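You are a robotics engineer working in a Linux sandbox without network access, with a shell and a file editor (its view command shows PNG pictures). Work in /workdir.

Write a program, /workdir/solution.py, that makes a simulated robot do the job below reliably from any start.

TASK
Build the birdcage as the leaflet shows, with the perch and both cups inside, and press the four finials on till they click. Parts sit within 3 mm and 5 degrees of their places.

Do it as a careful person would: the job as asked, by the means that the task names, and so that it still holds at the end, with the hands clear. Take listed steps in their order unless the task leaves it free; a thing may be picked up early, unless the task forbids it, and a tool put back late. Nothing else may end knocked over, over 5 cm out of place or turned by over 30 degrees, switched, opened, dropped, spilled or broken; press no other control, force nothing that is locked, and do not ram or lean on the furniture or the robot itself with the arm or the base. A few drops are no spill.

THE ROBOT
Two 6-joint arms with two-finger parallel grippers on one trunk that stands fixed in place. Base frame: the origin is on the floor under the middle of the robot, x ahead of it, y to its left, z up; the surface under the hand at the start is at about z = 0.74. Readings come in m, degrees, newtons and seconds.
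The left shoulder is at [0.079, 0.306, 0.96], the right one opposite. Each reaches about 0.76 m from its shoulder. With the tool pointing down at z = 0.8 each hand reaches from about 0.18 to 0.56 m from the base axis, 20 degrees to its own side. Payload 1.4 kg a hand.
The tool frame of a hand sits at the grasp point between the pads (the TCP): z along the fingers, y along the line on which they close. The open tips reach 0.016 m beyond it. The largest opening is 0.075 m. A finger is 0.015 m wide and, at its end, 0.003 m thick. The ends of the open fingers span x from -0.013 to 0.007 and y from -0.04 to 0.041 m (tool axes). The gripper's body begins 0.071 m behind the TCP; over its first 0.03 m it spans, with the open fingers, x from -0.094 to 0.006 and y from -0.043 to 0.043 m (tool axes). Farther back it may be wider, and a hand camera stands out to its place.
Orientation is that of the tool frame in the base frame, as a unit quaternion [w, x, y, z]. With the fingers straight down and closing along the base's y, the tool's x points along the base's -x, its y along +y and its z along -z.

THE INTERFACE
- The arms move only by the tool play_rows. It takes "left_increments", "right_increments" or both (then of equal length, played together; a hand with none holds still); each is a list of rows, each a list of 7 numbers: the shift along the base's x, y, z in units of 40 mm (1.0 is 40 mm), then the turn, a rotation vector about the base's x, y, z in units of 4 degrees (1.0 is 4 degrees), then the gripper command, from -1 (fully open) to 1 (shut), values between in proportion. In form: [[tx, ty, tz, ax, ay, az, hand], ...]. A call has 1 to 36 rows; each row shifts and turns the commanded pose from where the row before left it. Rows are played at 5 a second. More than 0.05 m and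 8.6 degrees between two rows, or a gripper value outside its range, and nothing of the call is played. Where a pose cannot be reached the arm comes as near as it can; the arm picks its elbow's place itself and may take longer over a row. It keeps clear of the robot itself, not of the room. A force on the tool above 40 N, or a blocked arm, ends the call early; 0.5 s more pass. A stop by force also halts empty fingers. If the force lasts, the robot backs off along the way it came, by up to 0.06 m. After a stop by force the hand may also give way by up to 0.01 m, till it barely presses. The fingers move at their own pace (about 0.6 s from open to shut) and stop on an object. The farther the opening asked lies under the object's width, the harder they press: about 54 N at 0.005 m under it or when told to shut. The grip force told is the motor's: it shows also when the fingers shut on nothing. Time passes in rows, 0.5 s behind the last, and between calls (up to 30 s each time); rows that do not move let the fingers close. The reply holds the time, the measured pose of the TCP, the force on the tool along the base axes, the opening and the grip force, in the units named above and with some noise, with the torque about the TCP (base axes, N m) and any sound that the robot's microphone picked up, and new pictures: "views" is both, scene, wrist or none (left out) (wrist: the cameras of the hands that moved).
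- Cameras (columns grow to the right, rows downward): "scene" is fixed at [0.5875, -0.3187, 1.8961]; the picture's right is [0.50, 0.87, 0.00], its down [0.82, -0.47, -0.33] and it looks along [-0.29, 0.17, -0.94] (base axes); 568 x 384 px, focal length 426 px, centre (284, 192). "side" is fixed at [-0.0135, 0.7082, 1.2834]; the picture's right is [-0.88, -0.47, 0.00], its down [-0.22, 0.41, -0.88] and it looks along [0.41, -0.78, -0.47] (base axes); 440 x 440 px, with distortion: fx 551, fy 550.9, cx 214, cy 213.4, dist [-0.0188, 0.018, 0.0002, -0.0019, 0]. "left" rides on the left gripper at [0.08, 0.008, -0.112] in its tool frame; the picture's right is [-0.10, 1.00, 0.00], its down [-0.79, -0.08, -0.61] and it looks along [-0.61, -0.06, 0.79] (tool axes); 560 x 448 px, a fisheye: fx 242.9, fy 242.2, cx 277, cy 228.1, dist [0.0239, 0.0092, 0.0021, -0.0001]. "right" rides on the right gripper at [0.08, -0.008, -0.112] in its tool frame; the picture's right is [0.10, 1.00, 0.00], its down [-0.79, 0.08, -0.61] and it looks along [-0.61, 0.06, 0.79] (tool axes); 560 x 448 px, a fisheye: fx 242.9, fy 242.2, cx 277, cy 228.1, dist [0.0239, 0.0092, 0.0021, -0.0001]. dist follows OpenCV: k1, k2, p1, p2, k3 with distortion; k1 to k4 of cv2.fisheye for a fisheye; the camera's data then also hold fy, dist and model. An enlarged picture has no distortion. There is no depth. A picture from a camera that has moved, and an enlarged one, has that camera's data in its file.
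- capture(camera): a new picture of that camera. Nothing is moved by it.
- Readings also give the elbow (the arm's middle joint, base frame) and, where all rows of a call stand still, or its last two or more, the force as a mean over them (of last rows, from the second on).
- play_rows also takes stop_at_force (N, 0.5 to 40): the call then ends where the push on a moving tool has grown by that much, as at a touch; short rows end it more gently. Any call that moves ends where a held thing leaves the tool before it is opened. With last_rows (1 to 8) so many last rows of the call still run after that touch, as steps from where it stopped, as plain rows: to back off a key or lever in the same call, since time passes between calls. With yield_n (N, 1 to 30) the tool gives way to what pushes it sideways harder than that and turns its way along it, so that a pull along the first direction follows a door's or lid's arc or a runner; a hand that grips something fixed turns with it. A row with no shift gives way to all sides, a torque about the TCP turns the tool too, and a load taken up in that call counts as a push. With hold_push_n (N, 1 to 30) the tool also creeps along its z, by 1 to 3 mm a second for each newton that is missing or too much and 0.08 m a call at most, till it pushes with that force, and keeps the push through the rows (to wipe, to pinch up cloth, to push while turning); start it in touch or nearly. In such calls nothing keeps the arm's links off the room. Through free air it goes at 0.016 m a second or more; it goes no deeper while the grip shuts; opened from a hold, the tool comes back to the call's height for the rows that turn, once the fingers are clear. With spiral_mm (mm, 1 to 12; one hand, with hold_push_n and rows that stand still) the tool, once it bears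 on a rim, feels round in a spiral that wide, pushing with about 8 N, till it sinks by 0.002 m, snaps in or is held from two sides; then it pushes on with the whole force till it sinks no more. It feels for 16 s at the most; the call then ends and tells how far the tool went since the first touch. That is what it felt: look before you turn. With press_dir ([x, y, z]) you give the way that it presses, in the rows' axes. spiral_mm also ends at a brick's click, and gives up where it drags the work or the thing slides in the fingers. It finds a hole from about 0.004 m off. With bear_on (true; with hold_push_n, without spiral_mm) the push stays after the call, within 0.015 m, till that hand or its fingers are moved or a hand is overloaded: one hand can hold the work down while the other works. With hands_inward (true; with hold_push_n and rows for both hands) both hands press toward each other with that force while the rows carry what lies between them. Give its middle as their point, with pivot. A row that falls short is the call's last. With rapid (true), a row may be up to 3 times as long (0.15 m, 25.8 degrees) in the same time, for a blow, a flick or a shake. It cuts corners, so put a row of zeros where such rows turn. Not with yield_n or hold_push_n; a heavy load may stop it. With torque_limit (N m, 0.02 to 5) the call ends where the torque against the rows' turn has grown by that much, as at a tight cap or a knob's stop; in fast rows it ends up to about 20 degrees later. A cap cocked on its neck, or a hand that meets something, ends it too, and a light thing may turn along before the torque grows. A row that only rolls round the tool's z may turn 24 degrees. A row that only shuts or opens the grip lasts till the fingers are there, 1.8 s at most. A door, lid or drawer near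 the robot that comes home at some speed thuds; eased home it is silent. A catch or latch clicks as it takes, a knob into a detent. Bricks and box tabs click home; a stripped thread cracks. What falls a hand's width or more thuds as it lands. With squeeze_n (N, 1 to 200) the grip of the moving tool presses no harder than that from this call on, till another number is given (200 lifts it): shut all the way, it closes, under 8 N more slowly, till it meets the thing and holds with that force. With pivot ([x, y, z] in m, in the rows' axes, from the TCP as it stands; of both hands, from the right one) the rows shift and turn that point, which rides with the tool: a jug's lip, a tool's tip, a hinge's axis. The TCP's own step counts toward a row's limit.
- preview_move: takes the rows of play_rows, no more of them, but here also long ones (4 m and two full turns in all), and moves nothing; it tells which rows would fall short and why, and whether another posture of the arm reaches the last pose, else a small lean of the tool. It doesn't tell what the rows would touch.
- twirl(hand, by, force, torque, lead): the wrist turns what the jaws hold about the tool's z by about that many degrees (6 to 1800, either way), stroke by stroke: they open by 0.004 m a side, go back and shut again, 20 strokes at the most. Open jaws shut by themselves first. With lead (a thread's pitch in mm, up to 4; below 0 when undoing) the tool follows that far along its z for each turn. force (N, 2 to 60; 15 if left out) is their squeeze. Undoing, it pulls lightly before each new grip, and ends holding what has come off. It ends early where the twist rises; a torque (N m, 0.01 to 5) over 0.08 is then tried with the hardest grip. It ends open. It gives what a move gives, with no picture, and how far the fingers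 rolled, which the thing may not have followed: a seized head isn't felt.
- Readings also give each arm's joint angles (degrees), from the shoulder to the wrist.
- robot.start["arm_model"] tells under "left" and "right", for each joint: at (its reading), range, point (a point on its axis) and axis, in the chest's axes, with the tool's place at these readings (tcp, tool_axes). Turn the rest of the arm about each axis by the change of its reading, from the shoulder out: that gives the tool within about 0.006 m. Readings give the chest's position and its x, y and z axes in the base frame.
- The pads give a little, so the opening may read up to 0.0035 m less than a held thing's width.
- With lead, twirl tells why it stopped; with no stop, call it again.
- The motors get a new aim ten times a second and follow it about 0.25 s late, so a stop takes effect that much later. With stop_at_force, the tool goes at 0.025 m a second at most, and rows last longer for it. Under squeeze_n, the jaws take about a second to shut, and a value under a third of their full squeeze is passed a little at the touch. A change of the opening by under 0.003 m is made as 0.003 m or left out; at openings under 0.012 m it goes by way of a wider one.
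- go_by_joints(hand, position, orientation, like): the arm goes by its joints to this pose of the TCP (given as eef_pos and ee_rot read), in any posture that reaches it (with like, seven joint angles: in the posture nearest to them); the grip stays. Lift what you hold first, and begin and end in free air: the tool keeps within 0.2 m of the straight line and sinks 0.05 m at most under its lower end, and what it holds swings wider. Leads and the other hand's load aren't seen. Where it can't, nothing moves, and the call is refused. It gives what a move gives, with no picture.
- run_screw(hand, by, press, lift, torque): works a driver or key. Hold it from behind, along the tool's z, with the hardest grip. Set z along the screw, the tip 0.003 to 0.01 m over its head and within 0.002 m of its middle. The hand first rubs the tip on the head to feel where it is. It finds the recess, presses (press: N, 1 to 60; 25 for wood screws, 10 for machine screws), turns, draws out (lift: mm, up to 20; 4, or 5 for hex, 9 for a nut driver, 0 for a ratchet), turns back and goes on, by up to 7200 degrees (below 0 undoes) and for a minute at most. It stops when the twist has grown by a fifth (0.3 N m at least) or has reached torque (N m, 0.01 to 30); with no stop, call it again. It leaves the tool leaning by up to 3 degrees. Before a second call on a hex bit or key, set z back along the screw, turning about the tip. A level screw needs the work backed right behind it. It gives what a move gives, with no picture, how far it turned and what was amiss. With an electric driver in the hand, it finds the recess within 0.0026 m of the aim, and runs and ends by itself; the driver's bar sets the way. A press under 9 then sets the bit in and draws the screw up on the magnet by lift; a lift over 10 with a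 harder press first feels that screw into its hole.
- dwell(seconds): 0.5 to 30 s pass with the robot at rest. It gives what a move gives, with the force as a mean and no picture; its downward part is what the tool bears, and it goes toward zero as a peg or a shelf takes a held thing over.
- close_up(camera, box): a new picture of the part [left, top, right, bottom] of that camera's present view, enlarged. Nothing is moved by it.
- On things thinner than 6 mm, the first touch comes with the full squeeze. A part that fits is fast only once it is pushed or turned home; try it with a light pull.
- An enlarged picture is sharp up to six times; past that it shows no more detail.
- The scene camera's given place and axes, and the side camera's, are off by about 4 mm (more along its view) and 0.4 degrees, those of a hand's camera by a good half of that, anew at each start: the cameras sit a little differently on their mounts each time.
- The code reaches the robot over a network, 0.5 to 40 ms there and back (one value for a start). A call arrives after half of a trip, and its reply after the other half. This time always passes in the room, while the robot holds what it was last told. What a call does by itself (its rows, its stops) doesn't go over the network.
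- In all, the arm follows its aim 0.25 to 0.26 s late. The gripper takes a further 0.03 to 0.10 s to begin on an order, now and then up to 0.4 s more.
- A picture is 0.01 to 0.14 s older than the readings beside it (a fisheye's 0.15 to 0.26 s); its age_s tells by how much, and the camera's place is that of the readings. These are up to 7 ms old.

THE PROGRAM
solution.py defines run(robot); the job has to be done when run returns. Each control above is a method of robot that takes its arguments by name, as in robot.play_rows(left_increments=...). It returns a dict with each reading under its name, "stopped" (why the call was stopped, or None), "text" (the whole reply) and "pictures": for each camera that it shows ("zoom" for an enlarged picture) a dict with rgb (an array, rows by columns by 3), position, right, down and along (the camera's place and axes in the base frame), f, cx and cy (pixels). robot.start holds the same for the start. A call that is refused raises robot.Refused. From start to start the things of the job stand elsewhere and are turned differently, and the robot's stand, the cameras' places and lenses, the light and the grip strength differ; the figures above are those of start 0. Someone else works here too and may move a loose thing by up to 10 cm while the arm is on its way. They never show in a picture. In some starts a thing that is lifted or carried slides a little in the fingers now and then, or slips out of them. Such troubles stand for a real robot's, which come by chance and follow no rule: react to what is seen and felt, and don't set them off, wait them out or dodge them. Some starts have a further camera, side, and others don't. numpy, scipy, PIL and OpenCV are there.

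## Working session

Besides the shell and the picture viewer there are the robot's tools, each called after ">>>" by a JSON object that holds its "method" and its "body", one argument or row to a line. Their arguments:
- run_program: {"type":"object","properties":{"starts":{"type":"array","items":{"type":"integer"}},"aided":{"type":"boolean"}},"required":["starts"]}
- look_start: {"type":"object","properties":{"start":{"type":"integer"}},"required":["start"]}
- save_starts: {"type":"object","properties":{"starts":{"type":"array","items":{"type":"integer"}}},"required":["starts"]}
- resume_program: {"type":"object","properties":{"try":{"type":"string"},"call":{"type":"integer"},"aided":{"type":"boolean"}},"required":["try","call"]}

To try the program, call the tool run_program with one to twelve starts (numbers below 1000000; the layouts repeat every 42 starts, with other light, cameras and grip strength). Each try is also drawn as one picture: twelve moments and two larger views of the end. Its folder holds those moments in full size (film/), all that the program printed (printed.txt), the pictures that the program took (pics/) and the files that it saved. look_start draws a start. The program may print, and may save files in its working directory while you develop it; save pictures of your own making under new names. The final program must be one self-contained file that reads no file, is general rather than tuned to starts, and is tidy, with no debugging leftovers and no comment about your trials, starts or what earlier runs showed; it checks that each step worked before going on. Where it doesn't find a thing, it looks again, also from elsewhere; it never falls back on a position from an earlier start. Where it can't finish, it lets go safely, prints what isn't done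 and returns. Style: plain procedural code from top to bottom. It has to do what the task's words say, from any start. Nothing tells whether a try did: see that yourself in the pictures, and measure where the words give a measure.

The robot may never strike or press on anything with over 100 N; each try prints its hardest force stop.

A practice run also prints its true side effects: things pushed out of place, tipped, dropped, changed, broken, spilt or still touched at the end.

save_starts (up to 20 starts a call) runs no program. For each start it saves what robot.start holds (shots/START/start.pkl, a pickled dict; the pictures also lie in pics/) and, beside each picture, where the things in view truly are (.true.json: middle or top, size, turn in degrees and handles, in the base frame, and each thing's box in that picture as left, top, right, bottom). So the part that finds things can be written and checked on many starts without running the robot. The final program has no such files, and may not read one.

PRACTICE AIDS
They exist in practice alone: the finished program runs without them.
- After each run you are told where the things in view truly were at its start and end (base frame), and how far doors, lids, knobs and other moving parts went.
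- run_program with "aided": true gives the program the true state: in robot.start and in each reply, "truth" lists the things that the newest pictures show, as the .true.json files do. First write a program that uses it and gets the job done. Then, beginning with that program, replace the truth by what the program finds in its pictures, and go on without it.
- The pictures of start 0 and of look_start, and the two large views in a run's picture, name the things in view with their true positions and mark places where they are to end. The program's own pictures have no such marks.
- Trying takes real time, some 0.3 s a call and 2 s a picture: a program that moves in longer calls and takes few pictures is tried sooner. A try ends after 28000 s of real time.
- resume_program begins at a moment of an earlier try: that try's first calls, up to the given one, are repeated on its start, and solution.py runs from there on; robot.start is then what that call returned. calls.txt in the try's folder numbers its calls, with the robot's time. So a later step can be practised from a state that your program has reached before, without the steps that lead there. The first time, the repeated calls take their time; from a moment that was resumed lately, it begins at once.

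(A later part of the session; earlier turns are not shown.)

```bash
cd /workdir; cat src/10_geometry.py src/15_colours.py src/20_shapes.py src/25_parts.py
```

```text
"""Build the birdcage of the leaflet with two arms, guided by models fitted to the pictures."""
import contextlib
import itertools

import cv2
import numpy as np
from scipy.spatial import ConvexHull
from scipy.spatial.transform import Rotation

MM = 0.001
DEG = np.pi / 180
TABLE = 0.74
X, Y, Z = np.eye(3)
RNG = np.random.default_rng(1)


# ---------------------------------------------------------------- geometry

def unit(v):
    return v / np.maximum(np.linalg.norm(v, axis=-1, keepdims=True), 1e-12)


def norm(v):
    return np.linalg.norm(v, axis=-1)


def turn(vector):
    """The pose that turns about the origin by a rotation vector."""
    T = np.eye(4)
    T[:3, :3] = cv2.Rodrigues(np.array(vector, float))[0]
    return T


def shift(*vector):
    T = np.eye(4)
    T[:3, 3] = np.ravel(vector)
    return T


def about(point, vector):
    return shift(point) @ turn(vector) @ shift(-np.asarray(point))


def place(x, y, z, yaw=0.0):
    return shift(x, y, z) @ turn(yaw * Z)


def inv(T):
    return np.linalg.inv(T)


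def apply(T, points):
    return np.asarray(points) @ T[:3, :3].T + T[:3, 3]


def rotation_of(T):
    return Rotation.from_matrix(T[:3, :3]).as_rotvec()


def yaw_of(T):
    return np.arctan2(T[1, 0] - T[0, 1], T[0, 0] + T[1, 1])


def angle(a, b):
    return np.arccos(np.clip(unit(a) @ unit(b), -1, 1))


def wrap(a, period=2 * np.pi):
    return (a + period / 2) % period - period / 2


def twist(vector):
    """The pose of a small motion (shift, turn about the base's origin)."""
    v, w = np.asarray(vector[:3]), np.asarray(vector[3:])
    return shift(v + np.cross(w, v) / 2 + np.cross(w, np.cross(w, v)) / 6) @ turn(w)


def freedom(T, shifts=(0, 0, 0), turns=(0, 0, 0)):
    """Twists along and about the axes of a frame, scaled by their spreads (mm, degrees)."""
    rows = [np.r_[T[:3, k] * s * MM, 0, 0, 0] for k, s in enumerate(shifts) if s]
    rows += [np.r_[np.cross(T[:3, 3], T[:3, k]), T[:3, k]] * s * DEG for k, s in enumerate(turns) if s]
    return np.array(rows).reshape(-1, 6)


# Hue, its half width and soft rim (degrees); least and most saturation; least and most brightness.
HUES = {'teal': (176, 28, 14, 0.2, 1.0, 0.06, 9), 'red': (0, 12, 8, 0.5, 1.0, 0.06, 9),
        'blue': (228, 20, 12, 0.25, 1.0, 0.02, 9), 'yellow': (39, 11, 8, 0.62, 1.0, 0.1, 9),
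        'wood': (27, 8, 6, 0.42, 1.0, 0.08, 9), 'cream': (45, 180, 1, 0.0, 0.42, 0.3, 9),
        'brown': (14, 14, 8, 0.3, 0.8, 0.03, 0.7), 'black': (0, 180, 1, 0.0, 1.0, 0.001, 0.22)}
COLOURS = list(HUES)
FAINT = 0.12         # an edge of this slope counts half
PIXEL_NOISE = 1.0


# ---------------------------------------------------------------- shapes (in mm)

def shape():
    """Solids hide things, blocks are kept clear of; edges and turned outlines show in pictures."""
    return {'solids': [], 'blocks': [], 'edges': [], 'turned': []}


def solid(part, corners):
    corners = np.array(corners, float) * MM
    planes = np.unique(ConvexHull(corners).equations.round(6), axis=0)
    middle = (corners.min(0) + corners.max(0)) / 2
    part['solids'].append({'planes': planes, 'corners': corners, 'middle': middle,
                           'radius': norm(corners - middle).max()})


def edge(part, a, b, face1, face2, colour, step=3.0):
    """A straight outer edge between two faces, given by their normals."""
    a, b = np.array(a, float), np.array(b, float)
    count = max(3, int(norm(b - a) / step))
    for s in (np.arange(count) + 1) / (count + 1):
        part['edges'].append(np.r_[(a + s * (b - a)) * MM, unit(b - a), face1, face2, COLOURS.index(colour)])


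def box(part, low, high, colour=None, step=3.0, skip=()):
    """A box; with a colour it has edges too, except round the faces in skip (as '-z')."""
    solid(part, list(itertools.product(*zip(low, high))))
    for k in range(3 if colour else 0):
        i, j = (k + 1) % 3, (k + 2) % 3
        for si, sj in itertools.product((0, 1), repeat=2):
            if '-+'[si] + 'xyz'[i] in skip or '-+'[sj] + 'xyz'[j] in skip:
                continue
            a, b = np.array(low, float), np.array(high, float)
            a[i] = b[i] = (low, high)[si][i]
            a[j] = b[j] = (low, high)[sj][j]
            edge(part, a, b, np.eye(3)[i] * (2 * si - 1), np.eye(3)[j] * (2 * sj - 1), colour, step)


def outline(part, corners, z, face, colour, step=3.0):
    """The rim of a level face: its corners go round with the material on their left."""
    for a, b in zip(corners, corners[1:] + corners[:1]):
        edge(part, (*a, z), (*b, z), face, unit(np.array([b[1] - a[1], a[0] - b[0], 0.0])), colour, step)


def square_hole(part, x, y, z, width, colour):
    h = width / 2
    outline(part, [(x - h, y - h), (x - h, y + h), (x + h, y + h), (x + h, y - h)], z, Z, colour, 2.0)


def circle(part, middle, radius, face, wall, colour, count=24, axis=Z):
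    """A round edge; face and wall are normals as (outward, along the axis)."""
    u = np.roll(axis, 1)
    for a in np.arange(count) * 2 * np.pi / count:
        out = u * np.cos(a) + np.cross(axis, u) * np.sin(a)
        part['edges'].append(np.r_[(np.array(middle) + radius * out) * MM, np.cross(axis, out),
                                   face[0] * out + face[1] * axis, wall[0] * out + wall[1] * axis,
                                   COLOURS.index(colour)])


def turned(part, middle, profile, colour, axis=Z, step=1.5):
    """A convex body of revolution; profile lists (radius, height) from its foot up."""
    u, profile = np.roll(axis, 1), np.array(profile, float)
    ring = [u * np.cos(a) + np.cross(axis, u) * np.sin(a) for a in np.arange(12) * np.pi / 6]
    solid(part, [np.array(middle) + r * out + h * axis for r, h in profile for out in ring])
    for a, b in zip(profile, profile[1:]):
        count = max(1, int(norm(b - a) / step))
        normal = unit(np.array([b[1] - a[1], a[0] - b[0]]))
        for s in (np.arange(count) + 0.5) / count:
            r, h = a + s * (b - a)
            part['turned'].append(np.r_[(np.array(middle) + h * axis) * MM, axis, r * MM, normal,
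                                        COLOURS.index(colour)])


def finish(part, *blocks):
    part['blocks'] = np.array(blocks, float).reshape(-1, 2, 3) * MM
    part['edges'] = np.array(part['edges']).reshape(-1, 13)
    part['turned'] = np.array(part['turned']).reshape(-1, 10)
    return part


# ---------------------------------------------------------------- the kit (in mm)

CORNERS = [(-90, -65), (90, -65), (90, 65), (-90, 65)]    # of the floor, whose +y is the perch's side
PERCH_HOLE = (0, 18)
RECESSES = {'seed cup': (-50, -28), 'water cup': (50, -28)}
FLOOR_TOP, RECESS_DEPTH, POST_HEIGHT, PANEL_HEIGHT, ROOF_PLATE = 24, 8, 130, 128, 8


def floor_shape():
    part = shape()
    box(part, (-106, -81, 0), (106, 81, FLOOR_TOP), 'teal')
    for x, y in CORNERS:
        square_hole(part, x, y, FLOOR_TOP, 15, 'teal')
    square_hole(part, *PERCH_HOLE, FLOOR_TOP, 13, 'teal')
    for x, y in RECESSES.values():
        circle(part, (x, y, FLOOR_TOP), 18.5, (0, 1), (-1, 0), 'teal', 40)
    return finish(part, ((-106, -81, 0), (106, 81, FLOOR_TOP)))


def post_shape():
    """From its shoulder up; the grooves face +x and +y."""
    part, g, top = shape(), 4.5, POST_HEIGHT
    rim = [(-10, -10), (10, -10), (10, -g), (5, -g), (5, g), (10, g), (10, 10), (g, 10), (g, 5), (-g, 5),
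           (-g, 10), (-10, 10)]
    outline(part, rim, top, Z, 'wood', 1.5)
    outline(part, rim, 0, -Z, 'wood', 1.5)
    for i in (0, 1, 2, 5, 6, 7, 10, 11):
        a, b, c = (np.array([*rim[(i + k) % 12], 0.0]) for k in (-1, 0, 1))
        edge(part, b, b + top * Z, unit(np.cross(b - a, Z)), unit(np.cross(c - b, Z)), 'wood', 4)
    for low, high in (((-10, -10), (5, 5)), ((-10, -10), (10, -g)), ((-10, -10), (-g, 10)), ((g, g), (10, 10))):
        box(part, (*low, 0), (*high, top))
    box(part, (-7, -7, -16), (7, 7, 0), 'wood', 1.5, ('+z',))
    turned(part, (0, 0, top), [(4, 0), (4, 17.5), (2.4, 20)], 'wood')
    circle(part, (0, 0, top + 20), 2.4, (0, 1), (0.8, 0.6), 'wood', 8)
    return finish(part, ((-10, -10, 0), (10, 10, top)), ((-7, -7, -16), (7, 7, 0)), ((-4, -4, top), (4, 4, top + 20)))


def panel_shape(width):
    part, h, top = shape(), width / 2, PANEL_HEIGHT
    box(part, (-h, -4, top - 14), (h, 4, top), 'cream', 4, ('-x', '+x'))
    box(part, (-h, -4, 0), (h, 4, 22), 'cream', 4, ('-x', '+x'))
    for k in (-1, 1):
        box(part, (min(k * h, k * (h - 10)), -4, 0), (max(k * h, k * (h - 10)), 4, top), 'cream', 4, ('-z', '+z'))
        edge(part, (k * h, -4, top), (k * h, 4, top), k * X, Z, 'cream', 2)
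        edge(part, (k * h, -4, 0), (k * h, 4, 0), k * X, -Z, 'cream', 2)
    return finish(part, ((-h, -4, 0), (h, 4, top)))


def perch_shape():
    """From its shoulder up; the bar runs along x."""
    part = shape()
    box(part, (-6, -6, -15), (6, 6, 0), 'wood', 1.5, ('+z',))
    box(part, (-8, -8, 0), (8, 8, 7), 'wood', 2)
    turned(part, (0, 0, 0), [(6, 7), (6, 59.5)], 'wood', Z, 3)
    turned(part, (0, 0, 59.5), [(6.5, -58), (6.5, 58)], 'wood', X, 4)
    for k in (-1, 1):
        circle(part, (58 * k, 0, 59.5), 6.5, (0, k), (1, 0), 'wood', 16, X)
    return finish(part, ((-7, -7, -15), (7, 7, 53)), ((-58, -6, 53), (58, 6, 66)))


def cup_shape(colour):
    part = shape()
    turned(part, (0, 0, 0), [(18, 0), (18, 32)], colour)
    circle(part, (0, 0, 0), 18, (0, -1), (1, 0), colour, 40)
    circle(part, (0, 0, 32), 18, (0, 1), (1, 0), colour, 48)
    circle(part, (0, 0, 32), 15, (0, 1), (-1, 0), colour, 40)
    return finish(part, ((-16, -16, 0), (16, 16, 32)))


def roof_shape():
    part = shape()
    box(part, (-103, -78, 0), (103, 78, ROOF_PLATE), 'teal')
    for x, y in CORNERS:
        circle(part, (x, y, ROOF_PLATE), 4.5, (0, 1), (-1, 0), 'teal', 16)
    turned(part, (0, 0, 0), [(13, 62), (13, 76), (8, 81)], 'wood')
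    circle(part, (0, 0, 81), 8, (0, 1), (0.7, 0.7), 'wood', 16)
    solid(part, [(x, y, z) for x in (-68, 68) for y, z in ((-54, 8), (54, 8), (-7, 52), (7, 52))])
    return finish(part, ((-103, -78, 0), (103, 78, ROOF_PLATE)), ((-68, -50, 8), (68, 50, 26)),
                  ((-68, -30, 26), (68, 30, 44)), ((-68, -7, 44), (68, 7, 52)), ((-11, -11, 52), (11, 11, 81)))


def finial_shape():
    part = shape()
    turned(part, (0, 0, 0), [(9, 0), (9, 15), (6.3, 21.3), (1.9, 25)], 'red', step=0.8)
    circle(part, (0, 0, 0), 9, (0, -1), (1, 0), 'red', 40)
    circle(part, (0, 0, 15), 9, (0.92, 0.39), (1, 0), 'red', 40)
    circle(part, (0, 0, 21.3), 6.3, (0.64, 0.77), (0.92, 0.39), 'red', 24)
    circle(part, (0, 0, 25), 1.9, (0, 1), (0.7, 0.7), 'red', 6)
    return finish(part, ((-8, -8, 0), (8, 8, 23)))


def rack_shape():
    """The panels' rack with the posts' holder and the perch's stand, from under the first panel."""
    part = shape()
    blocks = [((-96, -15, 0), (96, 153, 18.5)), ((-36, 180, 0), (56, 268, 22)), ((-127, 192, 0), (-83, 236, 22))]
    for low, high in blocks:
        box(part, low, high, 'brown', 5)
    return finish(part, *blocks)


def leaflet_shape():
    """The leaning card, from the middle of its foot."""
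    part, face = shape(), unit(np.array([-271, 0, 140.0]))
    solid(part, [(x, y, z) for x, z in ((0, 0), (140, 271), (142, 0)) for y in (-212, 212)])
    edge(part, (0, -212, 0), (0, 212, 0), face, -Z, 'cream', 8)
    for k in (-1, 1):
        edge(part, (0, 212 * k, 0), (140, 212 * k, 271), face, k * Y, 'cream', 8)
    return finish(part, *[((z * 0.48 - 4, -218, z), (220, 218, z + 30)) for z in range(0, 290, 30)])


def finger_shape(half):
    """Both fingers in the tool's frame at this half opening."""
    part = shape()
    front = [(6.37, 2.6, 14.58), (6.37, 5.28, 0), (6.37, 7.43, -12), (6.37, 13.74, -27), (6.37, 23.3, -50)]
    back = [(-4.51, 0, 14.58), (-17.54, 0, 0), (-27.98, 0, -17), (-38.29, 0, -33), (-80, 0, -50)]
    for side in (1, -1):
        a, b = ([(x, side * (half + y), z) for x, y, z in line] for line in (front, back))
        solid(part, a + b + [(x, side * half, z) for x, _, z in a])
        for k in range(4):
            edge(part, a[k], a[k + 1], X, side * Y, 'black', 1.5)
        for k in range(3):
            edge(part, b[k], b[k + 1], -side * Y, unit(Z - X), 'black', 1.5)
        edge(part, b[0], (6.37, side * half, 14.58), -side * Y, Z, 'black', 1.5)
        edge(part, a[0], (6.37, side * half, 14.58), X, Z, 'black', 1.5)
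    return finish(part)


SHAPES = {'floor': floor_shape(), 'rack': rack_shape(), 'roof': roof_shape(), 'perch': perch_shape(),
          'post': post_shape(), 'finial': finial_shape(), 'seed cup': cup_shape('yellow'),
          'water cup': cup_shape('blue'), 'door panel': panel_shape(169), 'long panel': panel_shape(169),
          'short panel': panel_shape(119), 'leaflet': leaflet_shape()}
IN_RACK = {'door panel': place(0, 0, 0.006), 'long panel': place(0, 0.046, 0.006),
           'short panel 1': place(0, 0.092, 0.006), 'short panel 2': place(0, 0.138, 0.006),
           'post 1': place(-0.018, 0.198, 0.022, -90 * DEG), 'post 2': place(-0.018, 0.25, 0.022, -90 * DEG),
           'post 3': place(0.038, 0.198, 0.022, -90 * DEG), 'post 4': place(0.038, 0.25, 0.022, -90 * DEG),
           'perch': place(-0.105, 0.214, 0.022, 90 * DEG)}

CUPS = list(RECESSES)
POSTS = [f'post {k}' for k in (1, 2, 3, 4)]
PANELS = ['long panel', 'short panel 1', 'short panel 2', 'door panel']
FINIALS = [f'finial {k}' for k in (1, 2, 3, 4)]
ROUND = range(0, 360, 15)


def seats(spots, z, yaws):
    return np.array([[place(x * MM, y * MM, z * MM, yaw * DEG) for yaw in yaws] for x, y in spots])


# Where each kind of part belongs on the floor, as the leaflet shows it: per seat, the ways it may be turned.
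ROOF_LEVEL = FLOOR_TOP + POST_HEIGHT
SEATS = {**{name: seats([spot], FLOOR_TOP - RECESS_DEPTH, ROUND) for name, spot in RECESSES.items()},
         'perch': seats([PERCH_HOLE], FLOOR_TOP, (0, 180)),
         'post': np.vstack([seats([corner], FLOOR_TOP, [90 * k]) for k, corner in enumerate(CORNERS)]),
         'long panel': seats([(0, 65)], FLOOR_TOP, (0, 180)), 'door panel': seats([(0, -65)], FLOOR_TOP, (0, 180)),
         'short panel': seats([(-90, 0), (90, 0)], FLOOR_TOP, (90, 270)),
         'roof': seats([(0, 0)], ROOF_LEVEL, (0, 180)), 'finial': seats(CORNERS, ROOF_LEVEL + ROOF_PLATE, ROUND)}

# Per kind: the gripped point, the yaws to grip it from, where the pads meet it, its width there, the opening
# to come with, how high to lift it, how far it slides into its seat (mm and degrees), and the squeeze (N).
GRIPS = {'floor': ((0, -28, 20.5), (90, 270), (1, 0, 11), 63, 75, 30, 0, 200),
         'cup': ((0, 0, 20), ROUND, (-2, 0, 6), 36, 56, 30, RECESS_DEPTH, 30),
         'perch': ((0, 0, 59), (0, 180), (-5, 0, -4), 13, 34, 35, 15, 200),
         'post': ((0, 0, 108), (0, 90, 180, 270), (-4, 0, 0), 20, 38, 35, 16, 200),
         'panel': ((0, 0, 121), (0, 180), (-7, 0, -6), 8, 28, 40, POST_HEIGHT, 200),
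         'roof': ((0, 0, 69), ROUND, (-3, 0, 4), 26, 50, 30, 20, 200),
         'finial': ((0, 0, 9), ROUND, (1, 0, 11), 18, 32, 30, 12, 200)}


def kind_of(name):
    return name.rstrip(' 1234')


def shape_of(name):
    return SHAPES[kind_of(name)]


def grip_of(name):
    point, yaws, pad, width, opening, lift, depth, squeeze = GRIPS[kind_of(name).split()[-1]]
    return {'point': np.array(point) * MM, 'yaws': np.array(yaws) * DEG, 'pad': np.array(pad) * MM, 'width': width * MM,
            'opening': opening * MM, 'lift': lift * MM, 'depth': depth * MM, 'squeeze': squeeze}



def lying(name):
    """A round part on its side, with its top toward x."""
    grip = grip_of(name)
    return shift(grip['width'] / 2 * Z) @ turn(90 * DEG * Y) @ shift(-grip['point'])
```

```bash
cd /workdir; cat src/30_arms.py src/40_vision.py src/50_motion.py
```

```text
# ---------------------------------------------------------------- the arms

SIDE = {'left': 1, 'right': -1}
LOWEST = np.array([-140, -88, 27, -88, -88, -118]) * DEG
HIGHEST = np.array([140, 118, 175, 88, 88, 118]) * DEG
LINKS = [(2, 1, (0.06, 0, 0.96)), (1, 1, (0.02, 0, 0)), (1, 1, (0, 0, 0.264)), (1, 1, (-0.06, 0, 0.245)),
         (0, -1, (0, 0, 0.074)), (2, 1, (0, 0, 0))]      # axis, its sense, place on the link before
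WRIST_TO_TOOL = shift(0.044, 0, 0.1663)
STIFFNESS = np.array([400, 400, 400, 40, 25, 25])       # of the joints, N m per radian
WIDEST = 0.075


def frames(hand, q):
    """The frames of the six joints and of the tool, for one posture or many."""
    q = np.asarray(q)
    T, result = shift(0, 0.3 * SIDE[hand], 0), []
    for k, (axis, sense, offset) in enumerate(LINKS):
        step = np.tile(shift(offset), q.shape[:-1] + (1, 1))
        i, j = (axis + 1) % 3, (axis + 2) % 3
        step[..., i, i] = step[..., j, j] = np.cos(q[..., k])
        step[..., j, i] = sense * np.sin(q[..., k])
        step[..., i, j] = -step[..., j, i]
        T = T @ step
        result.append(T)
    return result + [T @ WRIST_TO_TOOL]


def joints(hand, T):
    """The posture for a tool pose; out of reach, its elbow angle is negative."""
    x, z = T[..., :3, 0], T[..., :3, 2]
    wrist = (T @ inv(WRIST_TO_TOOL))[..., :3, 3] - [0.06, 0.3 * SIDE[hand], 0.96]
    azimuth = np.arctan2(wrist[..., 1], wrist[..., 0])
    c, s = np.cos(azimuth), np.sin(azimuth)
    pitch = np.arctan2(z[..., 0] * c + z[..., 1] * s, z[..., 2]) % (2 * np.pi)
    yaw = np.arcsin(np.clip(z[..., 1] * c - z[..., 0] * s, -1, 1))
    ahead = np.stack([np.cos(pitch) * c, np.cos(pitch) * s, -np.sin(pitch)], -1)
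    roll = np.arctan2((ahead * np.cross(x, z)).sum(-1), (ahead * x).sum(-1))
    out = np.hypot(wrist[..., 0], wrist[..., 1]) - 0.02 - 0.074 * np.sin(pitch)
    up = wrist[..., 2] - 0.074 * np.cos(pitch)
    upper, fore = 0.264, np.hypot(0.06, 0.245)
    cosine = (out ** 2 + up ** 2 - upper ** 2 - fore ** 2) / (2 * upper * fore)
    bent = np.arccos(np.clip(cosine, -1, 1))
    shoulder = np.arctan2(out, up) - np.arctan2(fore * np.sin(bent), upper + fore * np.cos(bent))
    elbow = np.where(cosine > 1, -cosine, bent + np.arctan2(0.06, 0.245))
    return np.stack([azimuth, shoulder, elbow, pitch - shoulder - elbow, yaw, roll], -1)


def leeway(q):
    """How far a posture is from the joints' limits."""
    return np.minimum(q - LOWEST, HIGHEST - q).min(-1)


def pointing(yaw, tilt=0.0):
    """The tool pointing down, with its camera looking toward yaw and its fingers tilted that way."""
    return turn(yaw * Z) @ turn(-tilt * Y) @ np.diag([-1.0, 1, -1, 1])


def hand_balls(hand, opening):
    """Balls (x, y, z, radius) that fill the fingers but for their very tips, the body and the camera."""
    rows = [(6, 2, -10, 4, 3), (0, 2.7, -15, 4, 3), (-9, 3.5, -20, 3, 3), (-19, 5, -25, 1, 3),
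            (-32, 8, -36, -2, 3), (-46, 11, -62, -5, 4), (-62, 13, -80, -7, 4)]
    balls = [(x, side * (opening / MM / 2 + r), z, r) for z, r, back, front, count in rows
             for x in np.linspace(back, front, count) for side in (1, -1)]
    balls += [(x, y, -85, 17) for x in (-78, -44, -10) for y in (-28, 0, 28)]
    balls += [(-44, 0, -110, 38), (-44, 0, -140, 42), (-44, 0, -170, 50)]
    balls += [(78, 8 * SIDE[hand], -118, 23), (50, 0, -128, 14), (20, 0, -128, 14)]
    return np.array(balls) * MM


def arm_balls(hand, q):
    """Balls along the upper arm, the forearm and the wrist, for many postures."""
    f = [T[..., :3, 3] for T in frames(hand, q)]
    middles = [f[a] + s * (f[a + 1] - f[a]) for a in (1, 2) for s in (0.25, 0.5, 0.75, 1)] + [(f[3] + f[4]) / 2]
    return np.concatenate([np.stack(middles, -2), np.full(np.shape(q)[:-1] + (len(middles), 1), 0.05)], -1)


def part_balls(part):
    """Balls on a grid that fill a part's blocks."""
    balls = []
    for low, high in part['blocks']:
        r = min((high - low).min() / 2, 0.01)
        lines = [np.linspace(a + r, b - r, int(np.ceil((b - a - 2 * r) / 0.022 - 1e-6)) + 1) for a, b in zip(low, high)]
        balls += [(*middle, r) for middle in itertools.product(*lines)]
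    return np.array(balls)


def carried(T, balls):
    """Balls moved by one pose or by many."""
    middles = balls[..., :3] @ np.swapaxes(T[..., :3, :3], -1, -2) + T[..., None, :3, 3]
    return np.concatenate([middles, np.broadcast_to(balls[..., 3:], middles.shape[:-1] + (1,))], -1)


def gap(balls, bodies):
    """The least distance from each set of balls to the bodies, up to 0.05 m."""
    flat = balls.reshape(-1, 4)
    result = np.full(len(flat), 0.05)
    for part, T in bodies:
        local = (flat[:, :3] - T[:3, 3]) @ T[:3, :3]
        for low, high in part['blocks']:
            out = np.maximum(low - local, local - high)
            far = out.max(1)
            near = np.nonzero(far - flat[:, 3] < result)[0]
            distance = norm(np.maximum(out[near], 0)) + np.minimum(far[near], 0) - flat[near, 3]
            result[near] = np.minimum(result[near], distance)
    return result.reshape(balls.shape[:-1]).min(-1)


def bulk(*blocks):
    part = shape()
    for low, high in blocks:
        box(part, low, high)
    return finish(part, *blocks)


TABLE_TOP = (bulk(((-500, -2000, 0), (2000, 2000, TABLE / MM))), np.eye(4))
TRUNK = (bulk(((-150, -440, 800), (170, 440, 880)), ((-60, -45, 880), (50, 45, 1400))), np.eye(4))
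SHOULDERS = (bulk(*[((-10, y - 65, 880), (130, y + 65, 1010)) for y in (-300, 300)]), np.eye(4))
PLATFORM = (bulk(((-150, -430, 810), (168, 430, 875))), np.eye(4))
ARM_BULK = {1: bulk(((-45, -50, -40), (45, 50, 300))), 2: bulk(((-100, -50, -40), (40, 50, 285))),
            6: bulk(((-94, -50, -215), (6, 50, -50)), ((0, -25, -140), (95, 25, -100)),
                    ((-40, -25, -50), (6, 25, 14)))}      # by the index of the frame that carries it


# ---------------------------------------------------------------- pictures

def camera(picture):
    """A picture with its camera's pose as a matrix."""
    T = np.eye(4)
    u, _, v = np.linalg.svd(np.array([picture['right'], picture['down'], picture['along']]).T)
    T[:3, :3], T[:3, 3] = u @ v, picture['position']
    return dict(picture, T=T, fy=picture.get('fy', picture['f']), model=picture.get('model'), maps={})


def bend(cam, theta):
    return theta * (1 + sum(k * theta ** (2 * i + 2) for i, k in enumerate(cam['dist'])))


def project(cam, points):
    p = (np.asarray(points) - cam['T'][:3, 3]) @ cam['T'][:3, :3]
    if cam['model'] == 'fisheye':
        r = np.hypot(p[..., 0], p[..., 1]) + 1e-12
        xy = p[..., :2] * (bend(cam, np.arctan2(r, p[..., 2])) / r)[..., None]
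    else:
        xy = p[..., :2] / np.maximum(p[..., 2:], 1e-4)
        if cam['model'] == 'radial':
            k1, k2, p1, p2, k3 = cam['dist']
            x, y = np.clip(xy[..., 0], -2, 2), np.clip(xy[..., 1], -2, 2)
            r2 = x * x + y * y
            scale = 1 + r2 * (k1 + r2 * (k2 + r2 * k3))
            xy = np.stack([x * scale + 2 * p1 * x * y + p2 * (r2 + 2 * x * x),
                           y * scale + p1 * (r2 + 2 * y * y) + 2 * p2 * x * y], -1)
    return xy * [cam['f'], cam['fy']] + [cam['cx'] - 0.5, cam['cy'] - 0.5]


def ray(cam, pixels):
    xy = (np.asarray(pixels, float) - [cam['cx'] - 0.5, cam['cy'] - 0.5]) / [cam['f'], cam['fy']]
    r = norm(xy)[..., None] + 1e-12
    theta = np.arctan(r)
    if cam['model'] == 'fisheye':
        theta = r
        for _ in range(6):
            theta = theta * r / bend(cam, theta)
    return np.concatenate([xy / r * np.sin(theta), np.cos(theta)], -1) @ cam['T'][:3, :3].T


def on_level(cam, pixels, z):
    d = ray(cam, pixels)
    return cam['T'][:3, 3] + d * (z - cam['T'][2, 3]) / np.minimum(d[..., 2:], -1e-6)


def in_frame(cam, pixels, border=3):
    rows, columns = cam['rgb'].shape[:2]
    inside = (pixels > border).all(-1) & (pixels < [columns - 1 - border, rows - 1 - border]).all(-1)
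    if cam['model'] == 'fisheye':
        inside &= norm(pixels - [cam['cx'], cam['cy']]) < 272 - border
    return inside


def colour_map(cam, colour):
    """How well each pixel fits a material's colour, from 0 to 1."""
    if colour not in cam['maps']:
        if 'hsv' not in cam['maps']:
            smooth = cv2.GaussianBlur(cam['rgb'].astype(np.float32), (0, 0), 0.8)
            cam['maps']['hsv'] = cv2.cvtColor(smooth / 255, cv2.COLOR_RGB2HSV)
        hue, saturation, value = cv2.split(cam['maps']['hsv'])
        middle, width, soft, least, most, darkest, brightest = HUES[colour]
        fit = np.clip((width - np.abs(wrap(hue - middle, 360))) / soft + 1, 0, 1)
        fit *= np.clip(np.minimum(saturation - least, most - saturation) / 0.1 + 1, 0, 1)
        fit *= np.clip(np.minimum(value / darkest, brightest / (value + 1e-3)) * 2 - 1, 0, 1)
        cam['maps'][colour] = fit.astype(np.float32)
    return cam['maps'][colour]


def toned(cam):
    """The picture on a scale that gives edges in the shade their due."""
    if 'toned' not in cam['maps']:
        cam['maps']['toned'] = cv2.GaussianBlur(np.sqrt(cam['rgb'].astype(np.float32) + 6), (0, 0), 0.7)
    return cam['maps']['toned']


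def sample(image, pixels):
    flat = pixels.reshape(len(pixels), -1, 2).astype(np.float32)
    values = cv2.remap(image, flat[..., 0], flat[..., 1], cv2.INTER_LINEAR, borderMode=cv2.BORDER_REPLICATE)
    return values.reshape(pixels.shape[:-1] + image.shape[2:])


# ---------------------------------------------------------------- fitting shapes to pictures

def hidden(eye, points, bodies, grow=-0.25 * MM):
    """Which points the bodies, as (shape, pose), hide from the eye."""
    result = np.zeros(len(points), bool)
    for part, T in bodies:
        back = inv(T)
        start = apply(back, eye)
        way = apply(back, points) - start
        length2 = (way * way).sum(1)
        for s in part['solids']:
            to = s['middle'] - start
            along = np.clip(way @ to / length2, 0, 1)
            near = np.nonzero((norm(along[:, None] * way - to) < s['radius'] + abs(grow)) & ~result)[0]
            if len(near):
                height = s['planes'][:, :3] @ start + s['planes'][:, 3] - grow - part.get('blur', 0)
                rate = way[near] @ s['planes'][:, :3].T
                t = -height / np.where(np.abs(rate) < 1e-12, 1e-12, rate)
                enter = np.where(rate < 0, t, 0).max(1)
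                leave = np.where(rate >= 0, t, 1).min(1)
                result[near] = (enter < leave) & (enter < 1) & (enter > 0)
    return result


def outline_points(eye, part, T):
    """Points of a body's edges that face the eye: place, tangent, way into the material, colour, is-outline."""
    e = apply(inv(T), eye)
    p, tangent, n1, n2, colour = np.split(part['edges'], [3, 6, 9, 12], 1)
    view = unit(e - p)
    f1, f2 = (view * n1).sum(1), (view * n2).sum(1)
    front, other = np.where((f1 > f2)[:, None], n1, n2), np.where((f1 > f2)[:, None], n2, n1)
    inward = -unit(other - front * (other * front).sum(1, keepdims=True))
    blunt = (n1 * n2).sum(1) > 0.8      # such an edge shows only as an outline
    rows = [np.c_[p, tangent, inward, colour, f1 * f2 < 0][np.where(blunt, f1 * f2 < 0, np.maximum(f1, f2) > 0.08)]]
    middle, axis, r, nr, nz, colour = np.split(part['turned'], [3, 6, 7, 8, 9], 1)
    height = ((e - middle) * axis).sum(1, keepdims=True)
    across = e - middle - height * axis
    cosine = (r - nz * height / np.maximum(nr, 1e-6)) / (norm(across)[:, None] + 1e-9)
    sine = np.sqrt(np.maximum(1 - cosine ** 2, 0))
    for sign in (1, -1):
        out = unit(across) * cosine + np.cross(axis, unit(across)) * sine * sign
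        p, normal = middle + r * out, nr * out + nz * axis
        rows.append(np.c_[p, unit(np.cross(normal, e - p)), -normal, colour, np.ones(len(p))][sine[:, 0] > 0.1])
    rows = np.vstack(rows)
    rows[:, :3] = apply(T, rows[:, :3])
    rows[:, 3:6], rows[:, 6:9] = rows[:, 3:6] @ T[:3, :3].T, rows[:, 6:9] @ T[:3, :3].T
    return rows


def expected_edges(cam, bodies, others, twists):
    """Where a picture should show the bodies' edges, and how the twists would move them."""
    eye = cam['T'][:3, 3]
    rows = np.vstack([outline_points(eye, part, T) for part, T in bodies])
    rows = rows[in_frame(cam, project(cam, rows[:, :3]))]
    rows = rows[~hidden(eye, rows[:, :3], bodies + others)]
    p = rows[:, :3]
    pixels = project(cam, p)
    slope = np.stack([project(cam, p + 1e-5 * a) - pixels for a in (X, Y, Z)], -1) / 1e-5
    along = np.einsum('nij,nj->ni', slope, rows[:, 3:6])
    across = unit(along)[:, ::-1] * [1, -1]
    across *= np.sign(np.einsum('nij,nj,ni->n', slope, rows[:, 6:9], across) + 1e-12)[:, None]
    motion = twists[None, :, :3] + np.cross(twists[None, :, 3:], p[:, None])
    keep = norm(along) > 0.2 * np.linalg.norm(slope, axis=(1, 2))
    return {'pixels': pixels[keep], 'across': across[keep], 'colour': rows[keep, 9].astype(int),
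            'outer': rows[keep, 10] > 0, 'moves': np.einsum('nij,nmj->nim', slope, motion)[keep], 'points': p[keep]}


def edge_maps(cam, colour, level):
    """For 16 directions, how strong an edge with this colour on its inner side lies near each spot."""
    key = (colour, level)
    if key not in cam['maps']:
        if level == 0:
            gx, gy = (cv2.Sobel(toned(cam), cv2.CV_32F, *d, scale=0.125) for d in ((1, 0), (0, 1)))
            xx, xy, yy = (gx * gx).sum(-1), (gx * gy).sum(-1), (gy * gy).sum(-1)
            total, fit, maps = xx + yy + 1e-9, colour_map(cam, COLOURS[colour]), []
            broad = np.sqrt(sum((cv2.GaussianBlur(g, (0, 0), 2.5) ** 2).sum(-1) for g in (gx, gy)))
            sharp = np.maximum(np.sqrt(total) - broad, 0) * 1.5
            strength = sharp ** 2 / (sharp ** 2 + FAINT ** 2)
            for c, s in zip(np.cos(np.arange(16) * np.pi / 8), np.sin(np.arange(16) * np.pi / 8)):
                share = (c * c * xx + 2 * c * s * xy + s * s * yy) / total
                inner = np.roll(fit, (-round(2 * s), -round(2 * c)), (0, 1))
                outer = np.roll(fit, (round(2 * s), round(2 * c)), (0, 1))
                share *= share
                maps.append(strength * share * share * (0.1 + inner * (0.9 - 0.3 * outer)))
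        else:
            finer = edge_maps(cam, colour, level - 1)
            maps = [cv2.dilate(m, np.ones((2, 2)), anchor=(0, 0))[::2, ::2] for m in finer['sharp']]
        soft = [cv2.GaussianBlur(cv2.dilate(m, np.ones((3, 3))), (0, 0), 0.8) + 0.3 * m for m in maps]
        cam['maps'][key] = {'sharp': maps, 'soft': np.array(soft)}
    return cam['maps'][key]


def match(cam, e, pick, guesses, level):
    """For each guess of the twists' amounts, how many of the picked edges then lie on the picture's."""
    score = np.zeros(len(guesses))
    for colour in np.unique(e['colour'][pick]):
        k = pick[e['colour'][pick] == colour]
        maps = edge_maps(cam, colour, level)['soft']
        bins = np.round(np.arctan2(e['across'][k, 1], e['across'][k, 0]) / (np.pi / 8)).astype(int) % 16
        u, v = (np.clip((e['pixels'][k, i] + 0.5 + guesses @ e['moves'][k, i].T) / 2 ** level,
                        0, maps.shape[2 - i] - 1).astype(int) for i in (0, 1))
        score += maps[bins, v, u].sum(1)
    return score


def search(views, count=600):
    """The amounts of the twists that lay the expected edges best on the pictures' edges."""
    picks = [RNG.permutation(len(e['pixels']))[:260] for _, e in views]
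    moves = np.vstack([np.einsum('ni,nim->nm', e['across'][k], e['moves'][k]) for (_, e), k in zip(views, picks)])
    metric = moves.T @ moves / len(moves)
    size = len(metric)
    top = int(np.clip(np.log2(np.sqrt(np.trace(metric)) / 1.5 + 1e-9), 0, 4))
    guesses = np.vstack([np.zeros(size), RNG.normal(size=(3 * count, size)) * 1.2])
    for level in [top] + list(range(top, -1, -1)) + [0]:
        score = -0.004 * (guesses ** 2).sum(1)
        score += sum(match(cam, e, pick, guesses, level) for (cam, e), pick in zip(views, picks)) / len(moves)
        best = guesses[np.argsort(-score)[:count // 15]]
        spread = np.linalg.cholesky(inv(metric * size / (1.3 * 2 ** level) ** 2 + 3 * np.eye(size)))
        steps = RNG.normal(size=(count, size)) @ spread.T * RNG.uniform(0.3, 1.2, (count, 1))
        guesses = np.vstack([best, best[(RNG.random(count) ** 2 * len(best)).astype(int)] + steps])
    return best[0]


def measure(cam, e, reach):
    """How far across each expected edge the picture's edge lies (pixels), and how clear it is."""
    steps = np.arange(-reach - 4, reach + 4.1, 0.5)
    along = e['across'][:, ::-1] * [1, -1]
    line = e['pixels'][:, None] + steps[:, None] * e['across'][:, None]
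    profile = sum(sample(toned(cam), line + k * along[:, None]) for k in (-2, -1, 0, 1, 2)) / 5
    slope = norm(profile[:, 2:] - profile[:, :-2])
    inner = np.zeros(line.shape[:2])
    for colour in np.unique(e['colour']):
        k = e['colour'] == colour
        inner[k] = sample(colour_map(cam, COLOURS[colour]), line[k] + 2 * e['across'][k, None])
    a, b, c = slope[:, 5:-7], slope[:, 6:-6], slope[:, 7:-5]
    sharp = np.maximum(b - np.minimum(slope[:, :-12], slope[:, 12:]), 0) * 1.2
    offset = steps[7:-7] + 0.25 * (a - c) / np.minimum(a - 2 * b + c, -1e-9)
    clear = ((b >= a) & (b > c)) * sharp ** 2 / (sharp ** 2 + FAINT ** 2) * (0.25 + 0.75 * inner[:, 7:-7])
    pick = (clear * b ** 0.3 * np.exp(-(steps[7:-7] / reach) ** 2)).argmax(1)
    rows = np.arange(len(pick))
    return np.clip(offset[rows, pick], -reach - 1, reach + 1), clear[rows, pick]


def fit(cams, bodies, twists, others=(), wide=True):
    """Move the bodies together, along the twists, onto their edges in the pictures.

    Gives the motion, the share of the edges that were found, their number and what is still unsure."""
    amounts, size = np.zeros(len(twists)), len(twists)
    result = {'move': np.eye(4), 'share': 0.0, 'count': 0, 'unsure': twists, 'twist': np.zeros(6)}
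    for reach in [0] * (2 if wide else 0) + [3, 2, 1.5, 1.5]:
        move = twist(amounts @ twists)
        moved = [(part, move @ T) for part, T in bodies]
        views = [(cam, expected_edges(cam, moved, list(others) + cam.get('screens', []), twists)) for cam in cams]
        views = [(cam, e) for cam, e in views if len(e['pixels']) > 3]
        if sum(len(e['pixels']) for _, e in views) < 12:
            return result
        if reach == 0:
            scale = 0.35 if amounts.any() else 1.0
            amounts = amounts + scale * search([(cam, dict(e, moves=e['moves'] * scale)) for cam, e in views])
            continue
        offset, clear = np.hstack([measure(cam, e, reach) for cam, e in views])
        moves = np.vstack([np.einsum('ni,nim->nm', e['across'], e['moves']) for _, e in views])
        step = np.zeros(size)
        for width in (reach, reach / 2, reach / 3, reach / 3):
            weight = clear / (1 + ((offset - moves @ step) / width) ** 2) ** 2 / PIXEL_NOISE ** 2
            information = (moves.T * weight) @ moves + np.eye(size)
            step = np.linalg.solve(information, moves.T @ (weight * offset) - amounts)
        amounts = amounts + step
    found = clear * (np.abs(offset - moves @ step) < 0.9)
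    return {'move': twist(amounts @ twists), 'share': found.mean(), 'count': len(found), 'twist': amounts @ twists,
            'unsure': np.linalg.cholesky(inv(information)).T @ twists}


# ---------------------------------------------------------------- moving the arms

ARMS = {}       # per hand: commanded and read pose, grip, load, and the errors of its readings
THINGS = {}     # name -> pose, of all that stands on the table or in the cage
PLACED = {}     # name -> pose on the cage's floor, of the parts that are built in
FALLEN = set()  # names of the things that have got out of hand, and may lie any way up

# The errors: joint offsets, a twist of the base, a twist of the tool, and one that holds only nearby.
ERROR_SPREAD = np.r_[np.array([1.5, 2.5, 2.5, 3.5, 2.5, 2.5]) * DEG, [7 * MM] * 3, [0.4 * DEG] * 3,
                     [3 * MM] * 3, [0.7 * DEG] * 3, [1.2 * MM] * 3, [0.3 * DEG] * 3]
PARKED = np.array([60, -30, 110, 70, 0, 0]) * DEG


class Trouble(Exception):
    """A step went wrong and has to be looked at anew."""


def reading(reply, hand):
    T = shift(reply[hand + '_eef_pos'])
    T[:3, :3] = Rotation.from_quat(np.roll(reply[hand + '_ee_rot'], -1)).as_matrix()
    return T


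def take_readings(reply):
    for hand, arm in ARMS.items():
        arm.update(read=reading(reply, hand), opening=reply[hand + '_opening'],
                   force=np.array(reply[hand + '_force']))


def true_tool(hand, q=None, error=None):
    """Where the tool really is at these joint readings, by default the present ones."""
    e = ARMS[hand]['error'] if error is None else error
    q = joints(hand, ARMS[hand]['read']) if q is None else q
    return twist(e[6:12]) @ frames(hand, q + e[:6])[-1] @ twist(e[12:18] + e[18:])


def posture(hand, T):
    """The joint readings that really bring the tool to these poses."""
    e = ARMS[hand]['error']
    return joints(hand, inv(twist(e[6:12])) @ T @ inv(twist(e[12:18] + e[18:]))) - e[:6]


def play(robot, hand, postures, **options):
    """Command the postures, one a row; gives the reason if the robot stopped early."""
    arm, rows = ARMS[hand], []
    for T in frames(hand, np.array(postures))[-1]:
        rows.append([*(T[:3, 3] - arm['aim'][:3, 3]) / 0.04, *rotation_of(T @ inv(arm['aim'])) / (4 * DEG), arm['grip']])
        arm['aim'] = T
    for k in range(0, len(rows), 36):
        reply = robot.play_rows(**{hand + '_increments': np.array(rows[k:k + 36]).tolist()}, **options)
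        take_readings(reply)
        arm['heard'] += reply['text']
        stopped = reply['stopped'] or ('out of reach' if 'out of reach' in reply['text'] else None)
        if stopped:
            arm['aim'] = arm['read']
        if arm['load'] and arm['opening'] < grip_of(arm['load'][0])['width'] / 2:
            name, arm['load'] = arm['load'][0], None
            FALLEN.add(name)
            raise Trouble(f'the {name} slipped out of the fingers')
        if stopped:
            return stopped
    return None


def aimed(hand):
    return joints(hand, ARMS[hand]['aim'])


def between(a, b, count):
    """Poses from just after a up to b on the straight line."""
    way = rotation_of(b @ inv(a))
    return np.array([shift(s * (b[:3, 3] - a[:3, 3])) @ about(a[:3, 3], s * way) @ a
                     for s in (np.arange(count) + 1) / count])


def paced(hand, path, step):
    """Rows along a chain of postures, gentle at both ends."""
    dense = np.vstack([np.linspace(a, b, 30, endpoint=False) for a, b in zip(path, path[1:])] + [path[-1]])
    T = frames(hand, dense)[-1]
    turns = Rotation.from_matrix(T[1:, :3, :3] @ np.swapaxes(T[:-1, :3, :3], 1, 2)).magnitude()
    turns = np.maximum(turns, np.abs(np.diff(dense, axis=0)).max(1))
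    cost = np.r_[0, np.cumsum(np.maximum(norm(np.diff(T[:, :3, 3], axis=0)) / step, turns / (7 * DEG)))]
    speeds = [min(1, 0.35 * (k + 1), 0.35 * (count - k)) for count in [int(cost[-1]) + 3] for k in range(count)]
    marks = np.cumsum(speeds) / sum(speeds) * cost[-1]
    return np.stack([np.interp(marks, cost, column) for column in dense.T], 1)


def go(robot, hand, path, step=0.035):
    """Move through free air along a chain of postures."""
    stopped = play(robot, hand, paced(hand, [aimed(hand), *path], step))
    if stopped:
        raise Trouble(f'the {hand} arm was stopped: {stopped}')
    arm = ARMS[hand]        # the robot's own aim creeps away from the sum of the rows, so follow it
    arm['aim'] = between(arm['aim'], arm['read'], 4)[0]


def line(robot, hand, T, step=0.015):
    go(robot, hand, posture(hand, between(true_tool(hand, aimed(hand)), T, 6)), step)


def set_grip(robot, hand, opening, **options):
    ARMS[hand]['grip'] = float(np.clip(1 - 2 * opening / WIDEST, -1, 1))
    return play(robot, hand, [aimed(hand)], **options)


def bodies_of(names):
    return [(shape_of(name), THINGS[name]) for name in names]


def arm_bodies(hand):
    e = ARMS[hand]['error']
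    links = frames(hand, joints(hand, ARMS[hand]['read']) + e[:6])
    return [(part, twist(e[6:12]) @ links[k]) for k, part in ARM_BULK.items()]


def load_pose(hand):
    return true_tool(hand) @ ARMS[hand]['load'][1]


def load_bodies(hand):
    return [(shape_of(ARMS[hand]['load'][0]), load_pose(hand))] if ARMS[hand]['load'] else []


def other(hand):
    return 'left' if hand == 'right' else 'right'


def obstacles(*but):
    return [TABLE_TOP, TRUNK] + bodies_of(name for name in THINGS if name not in but)


def surroundings(hand):
    return obstacles() + arm_bodies(other(hand)) + load_bodies(other(hand))


def room_for(hand, q, opening, bodies, load=None):
    """The least gap that the arm and its load, as (name, pose in the tool), leave in each posture."""
    balls = hand_balls(hand, opening)
    if load:
        balls = np.vstack([balls, carried(load[1], part_balls(shape_of(load[0])))])
    e = ARMS[hand]['error']
    return np.minimum(gap(carried(true_tool(hand, q), balls), bodies + [SHOULDERS]),
                      gap(carried(twist(e[6:12]), arm_balls(hand, q + e[:6])), bodies))


def free_path(hand, goal):
    """Postures that lead to the goal clear of everything: straight, or by a way point or two."""
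    arm, start = ARMS[hand], aimed(hand)
    bodies = surroundings(hand)
    ends = np.array([start, goal])
    end_room, end_place = room_for(hand, ends, arm['opening'], bodies, arm['load']), true_tool(hand, ends)[:, :3, 3]

    def clear(a, b):
        q = np.linspace(a, b, int(np.abs(b - a).max() / (2 * DEG)) + 2)
        away = norm(true_tool(hand, q)[:, None, :3, 3] - end_place)
        need = np.minimum((np.minimum(end_room, end_room * 0.7) - MM + 0.15 * away).min(1), 0.02)
        return all((room_for(hand, q[k], arm['opening'], bodies, arm['load']) > need[k]).all()
                   for k in (slice(2, None, 5), slice(None)) if len(q[k]))

    if clear(start, goal):
        return [goal]
    reached = [[start], [goal]]
    for attempt in range(400):
        side = attempt % 2
        wide = min(attempt / 60, 1.5)
        T = shift(RNG.normal(size=3) * 0.05 * wide + Z * (0.03 + 0.012 * (attempt % 17))) @ true_tool(hand, ends[side])
        way = posture(hand, T) + RNG.normal(size=6) * 0.1 * wide
        if leeway(way) < 0:
            way = ends[side] + (PARKED * [0, 1, 1, 1, 1, 1] - ends[side]) * [0, 1, 1, 1, 1, 0] * RNG.uniform(0.1, 1)
        if clear(ends[side], way):
            reached[side].append(way)
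            for across in reached[1 - side][:1] + reached[1 - side][1:][-3:]:
                if clear(way, across):
                    return [across, way, goal] if side else [way, across, goal]
    raise Trouble(f'the {hand} arm finds no free way')


def travel(robot, hand, goal):
    if np.abs(goal - aimed(hand)).max() > 1.5 * DEG:
        go(robot, hand, free_path(hand, goal), 0.03 if ARMS[hand]['load'] else 0.04)


def park(robot, hand):
    travel(robot, hand, PARKED * [SIDE[hand], 1, 1, 1, 1, 1])
```

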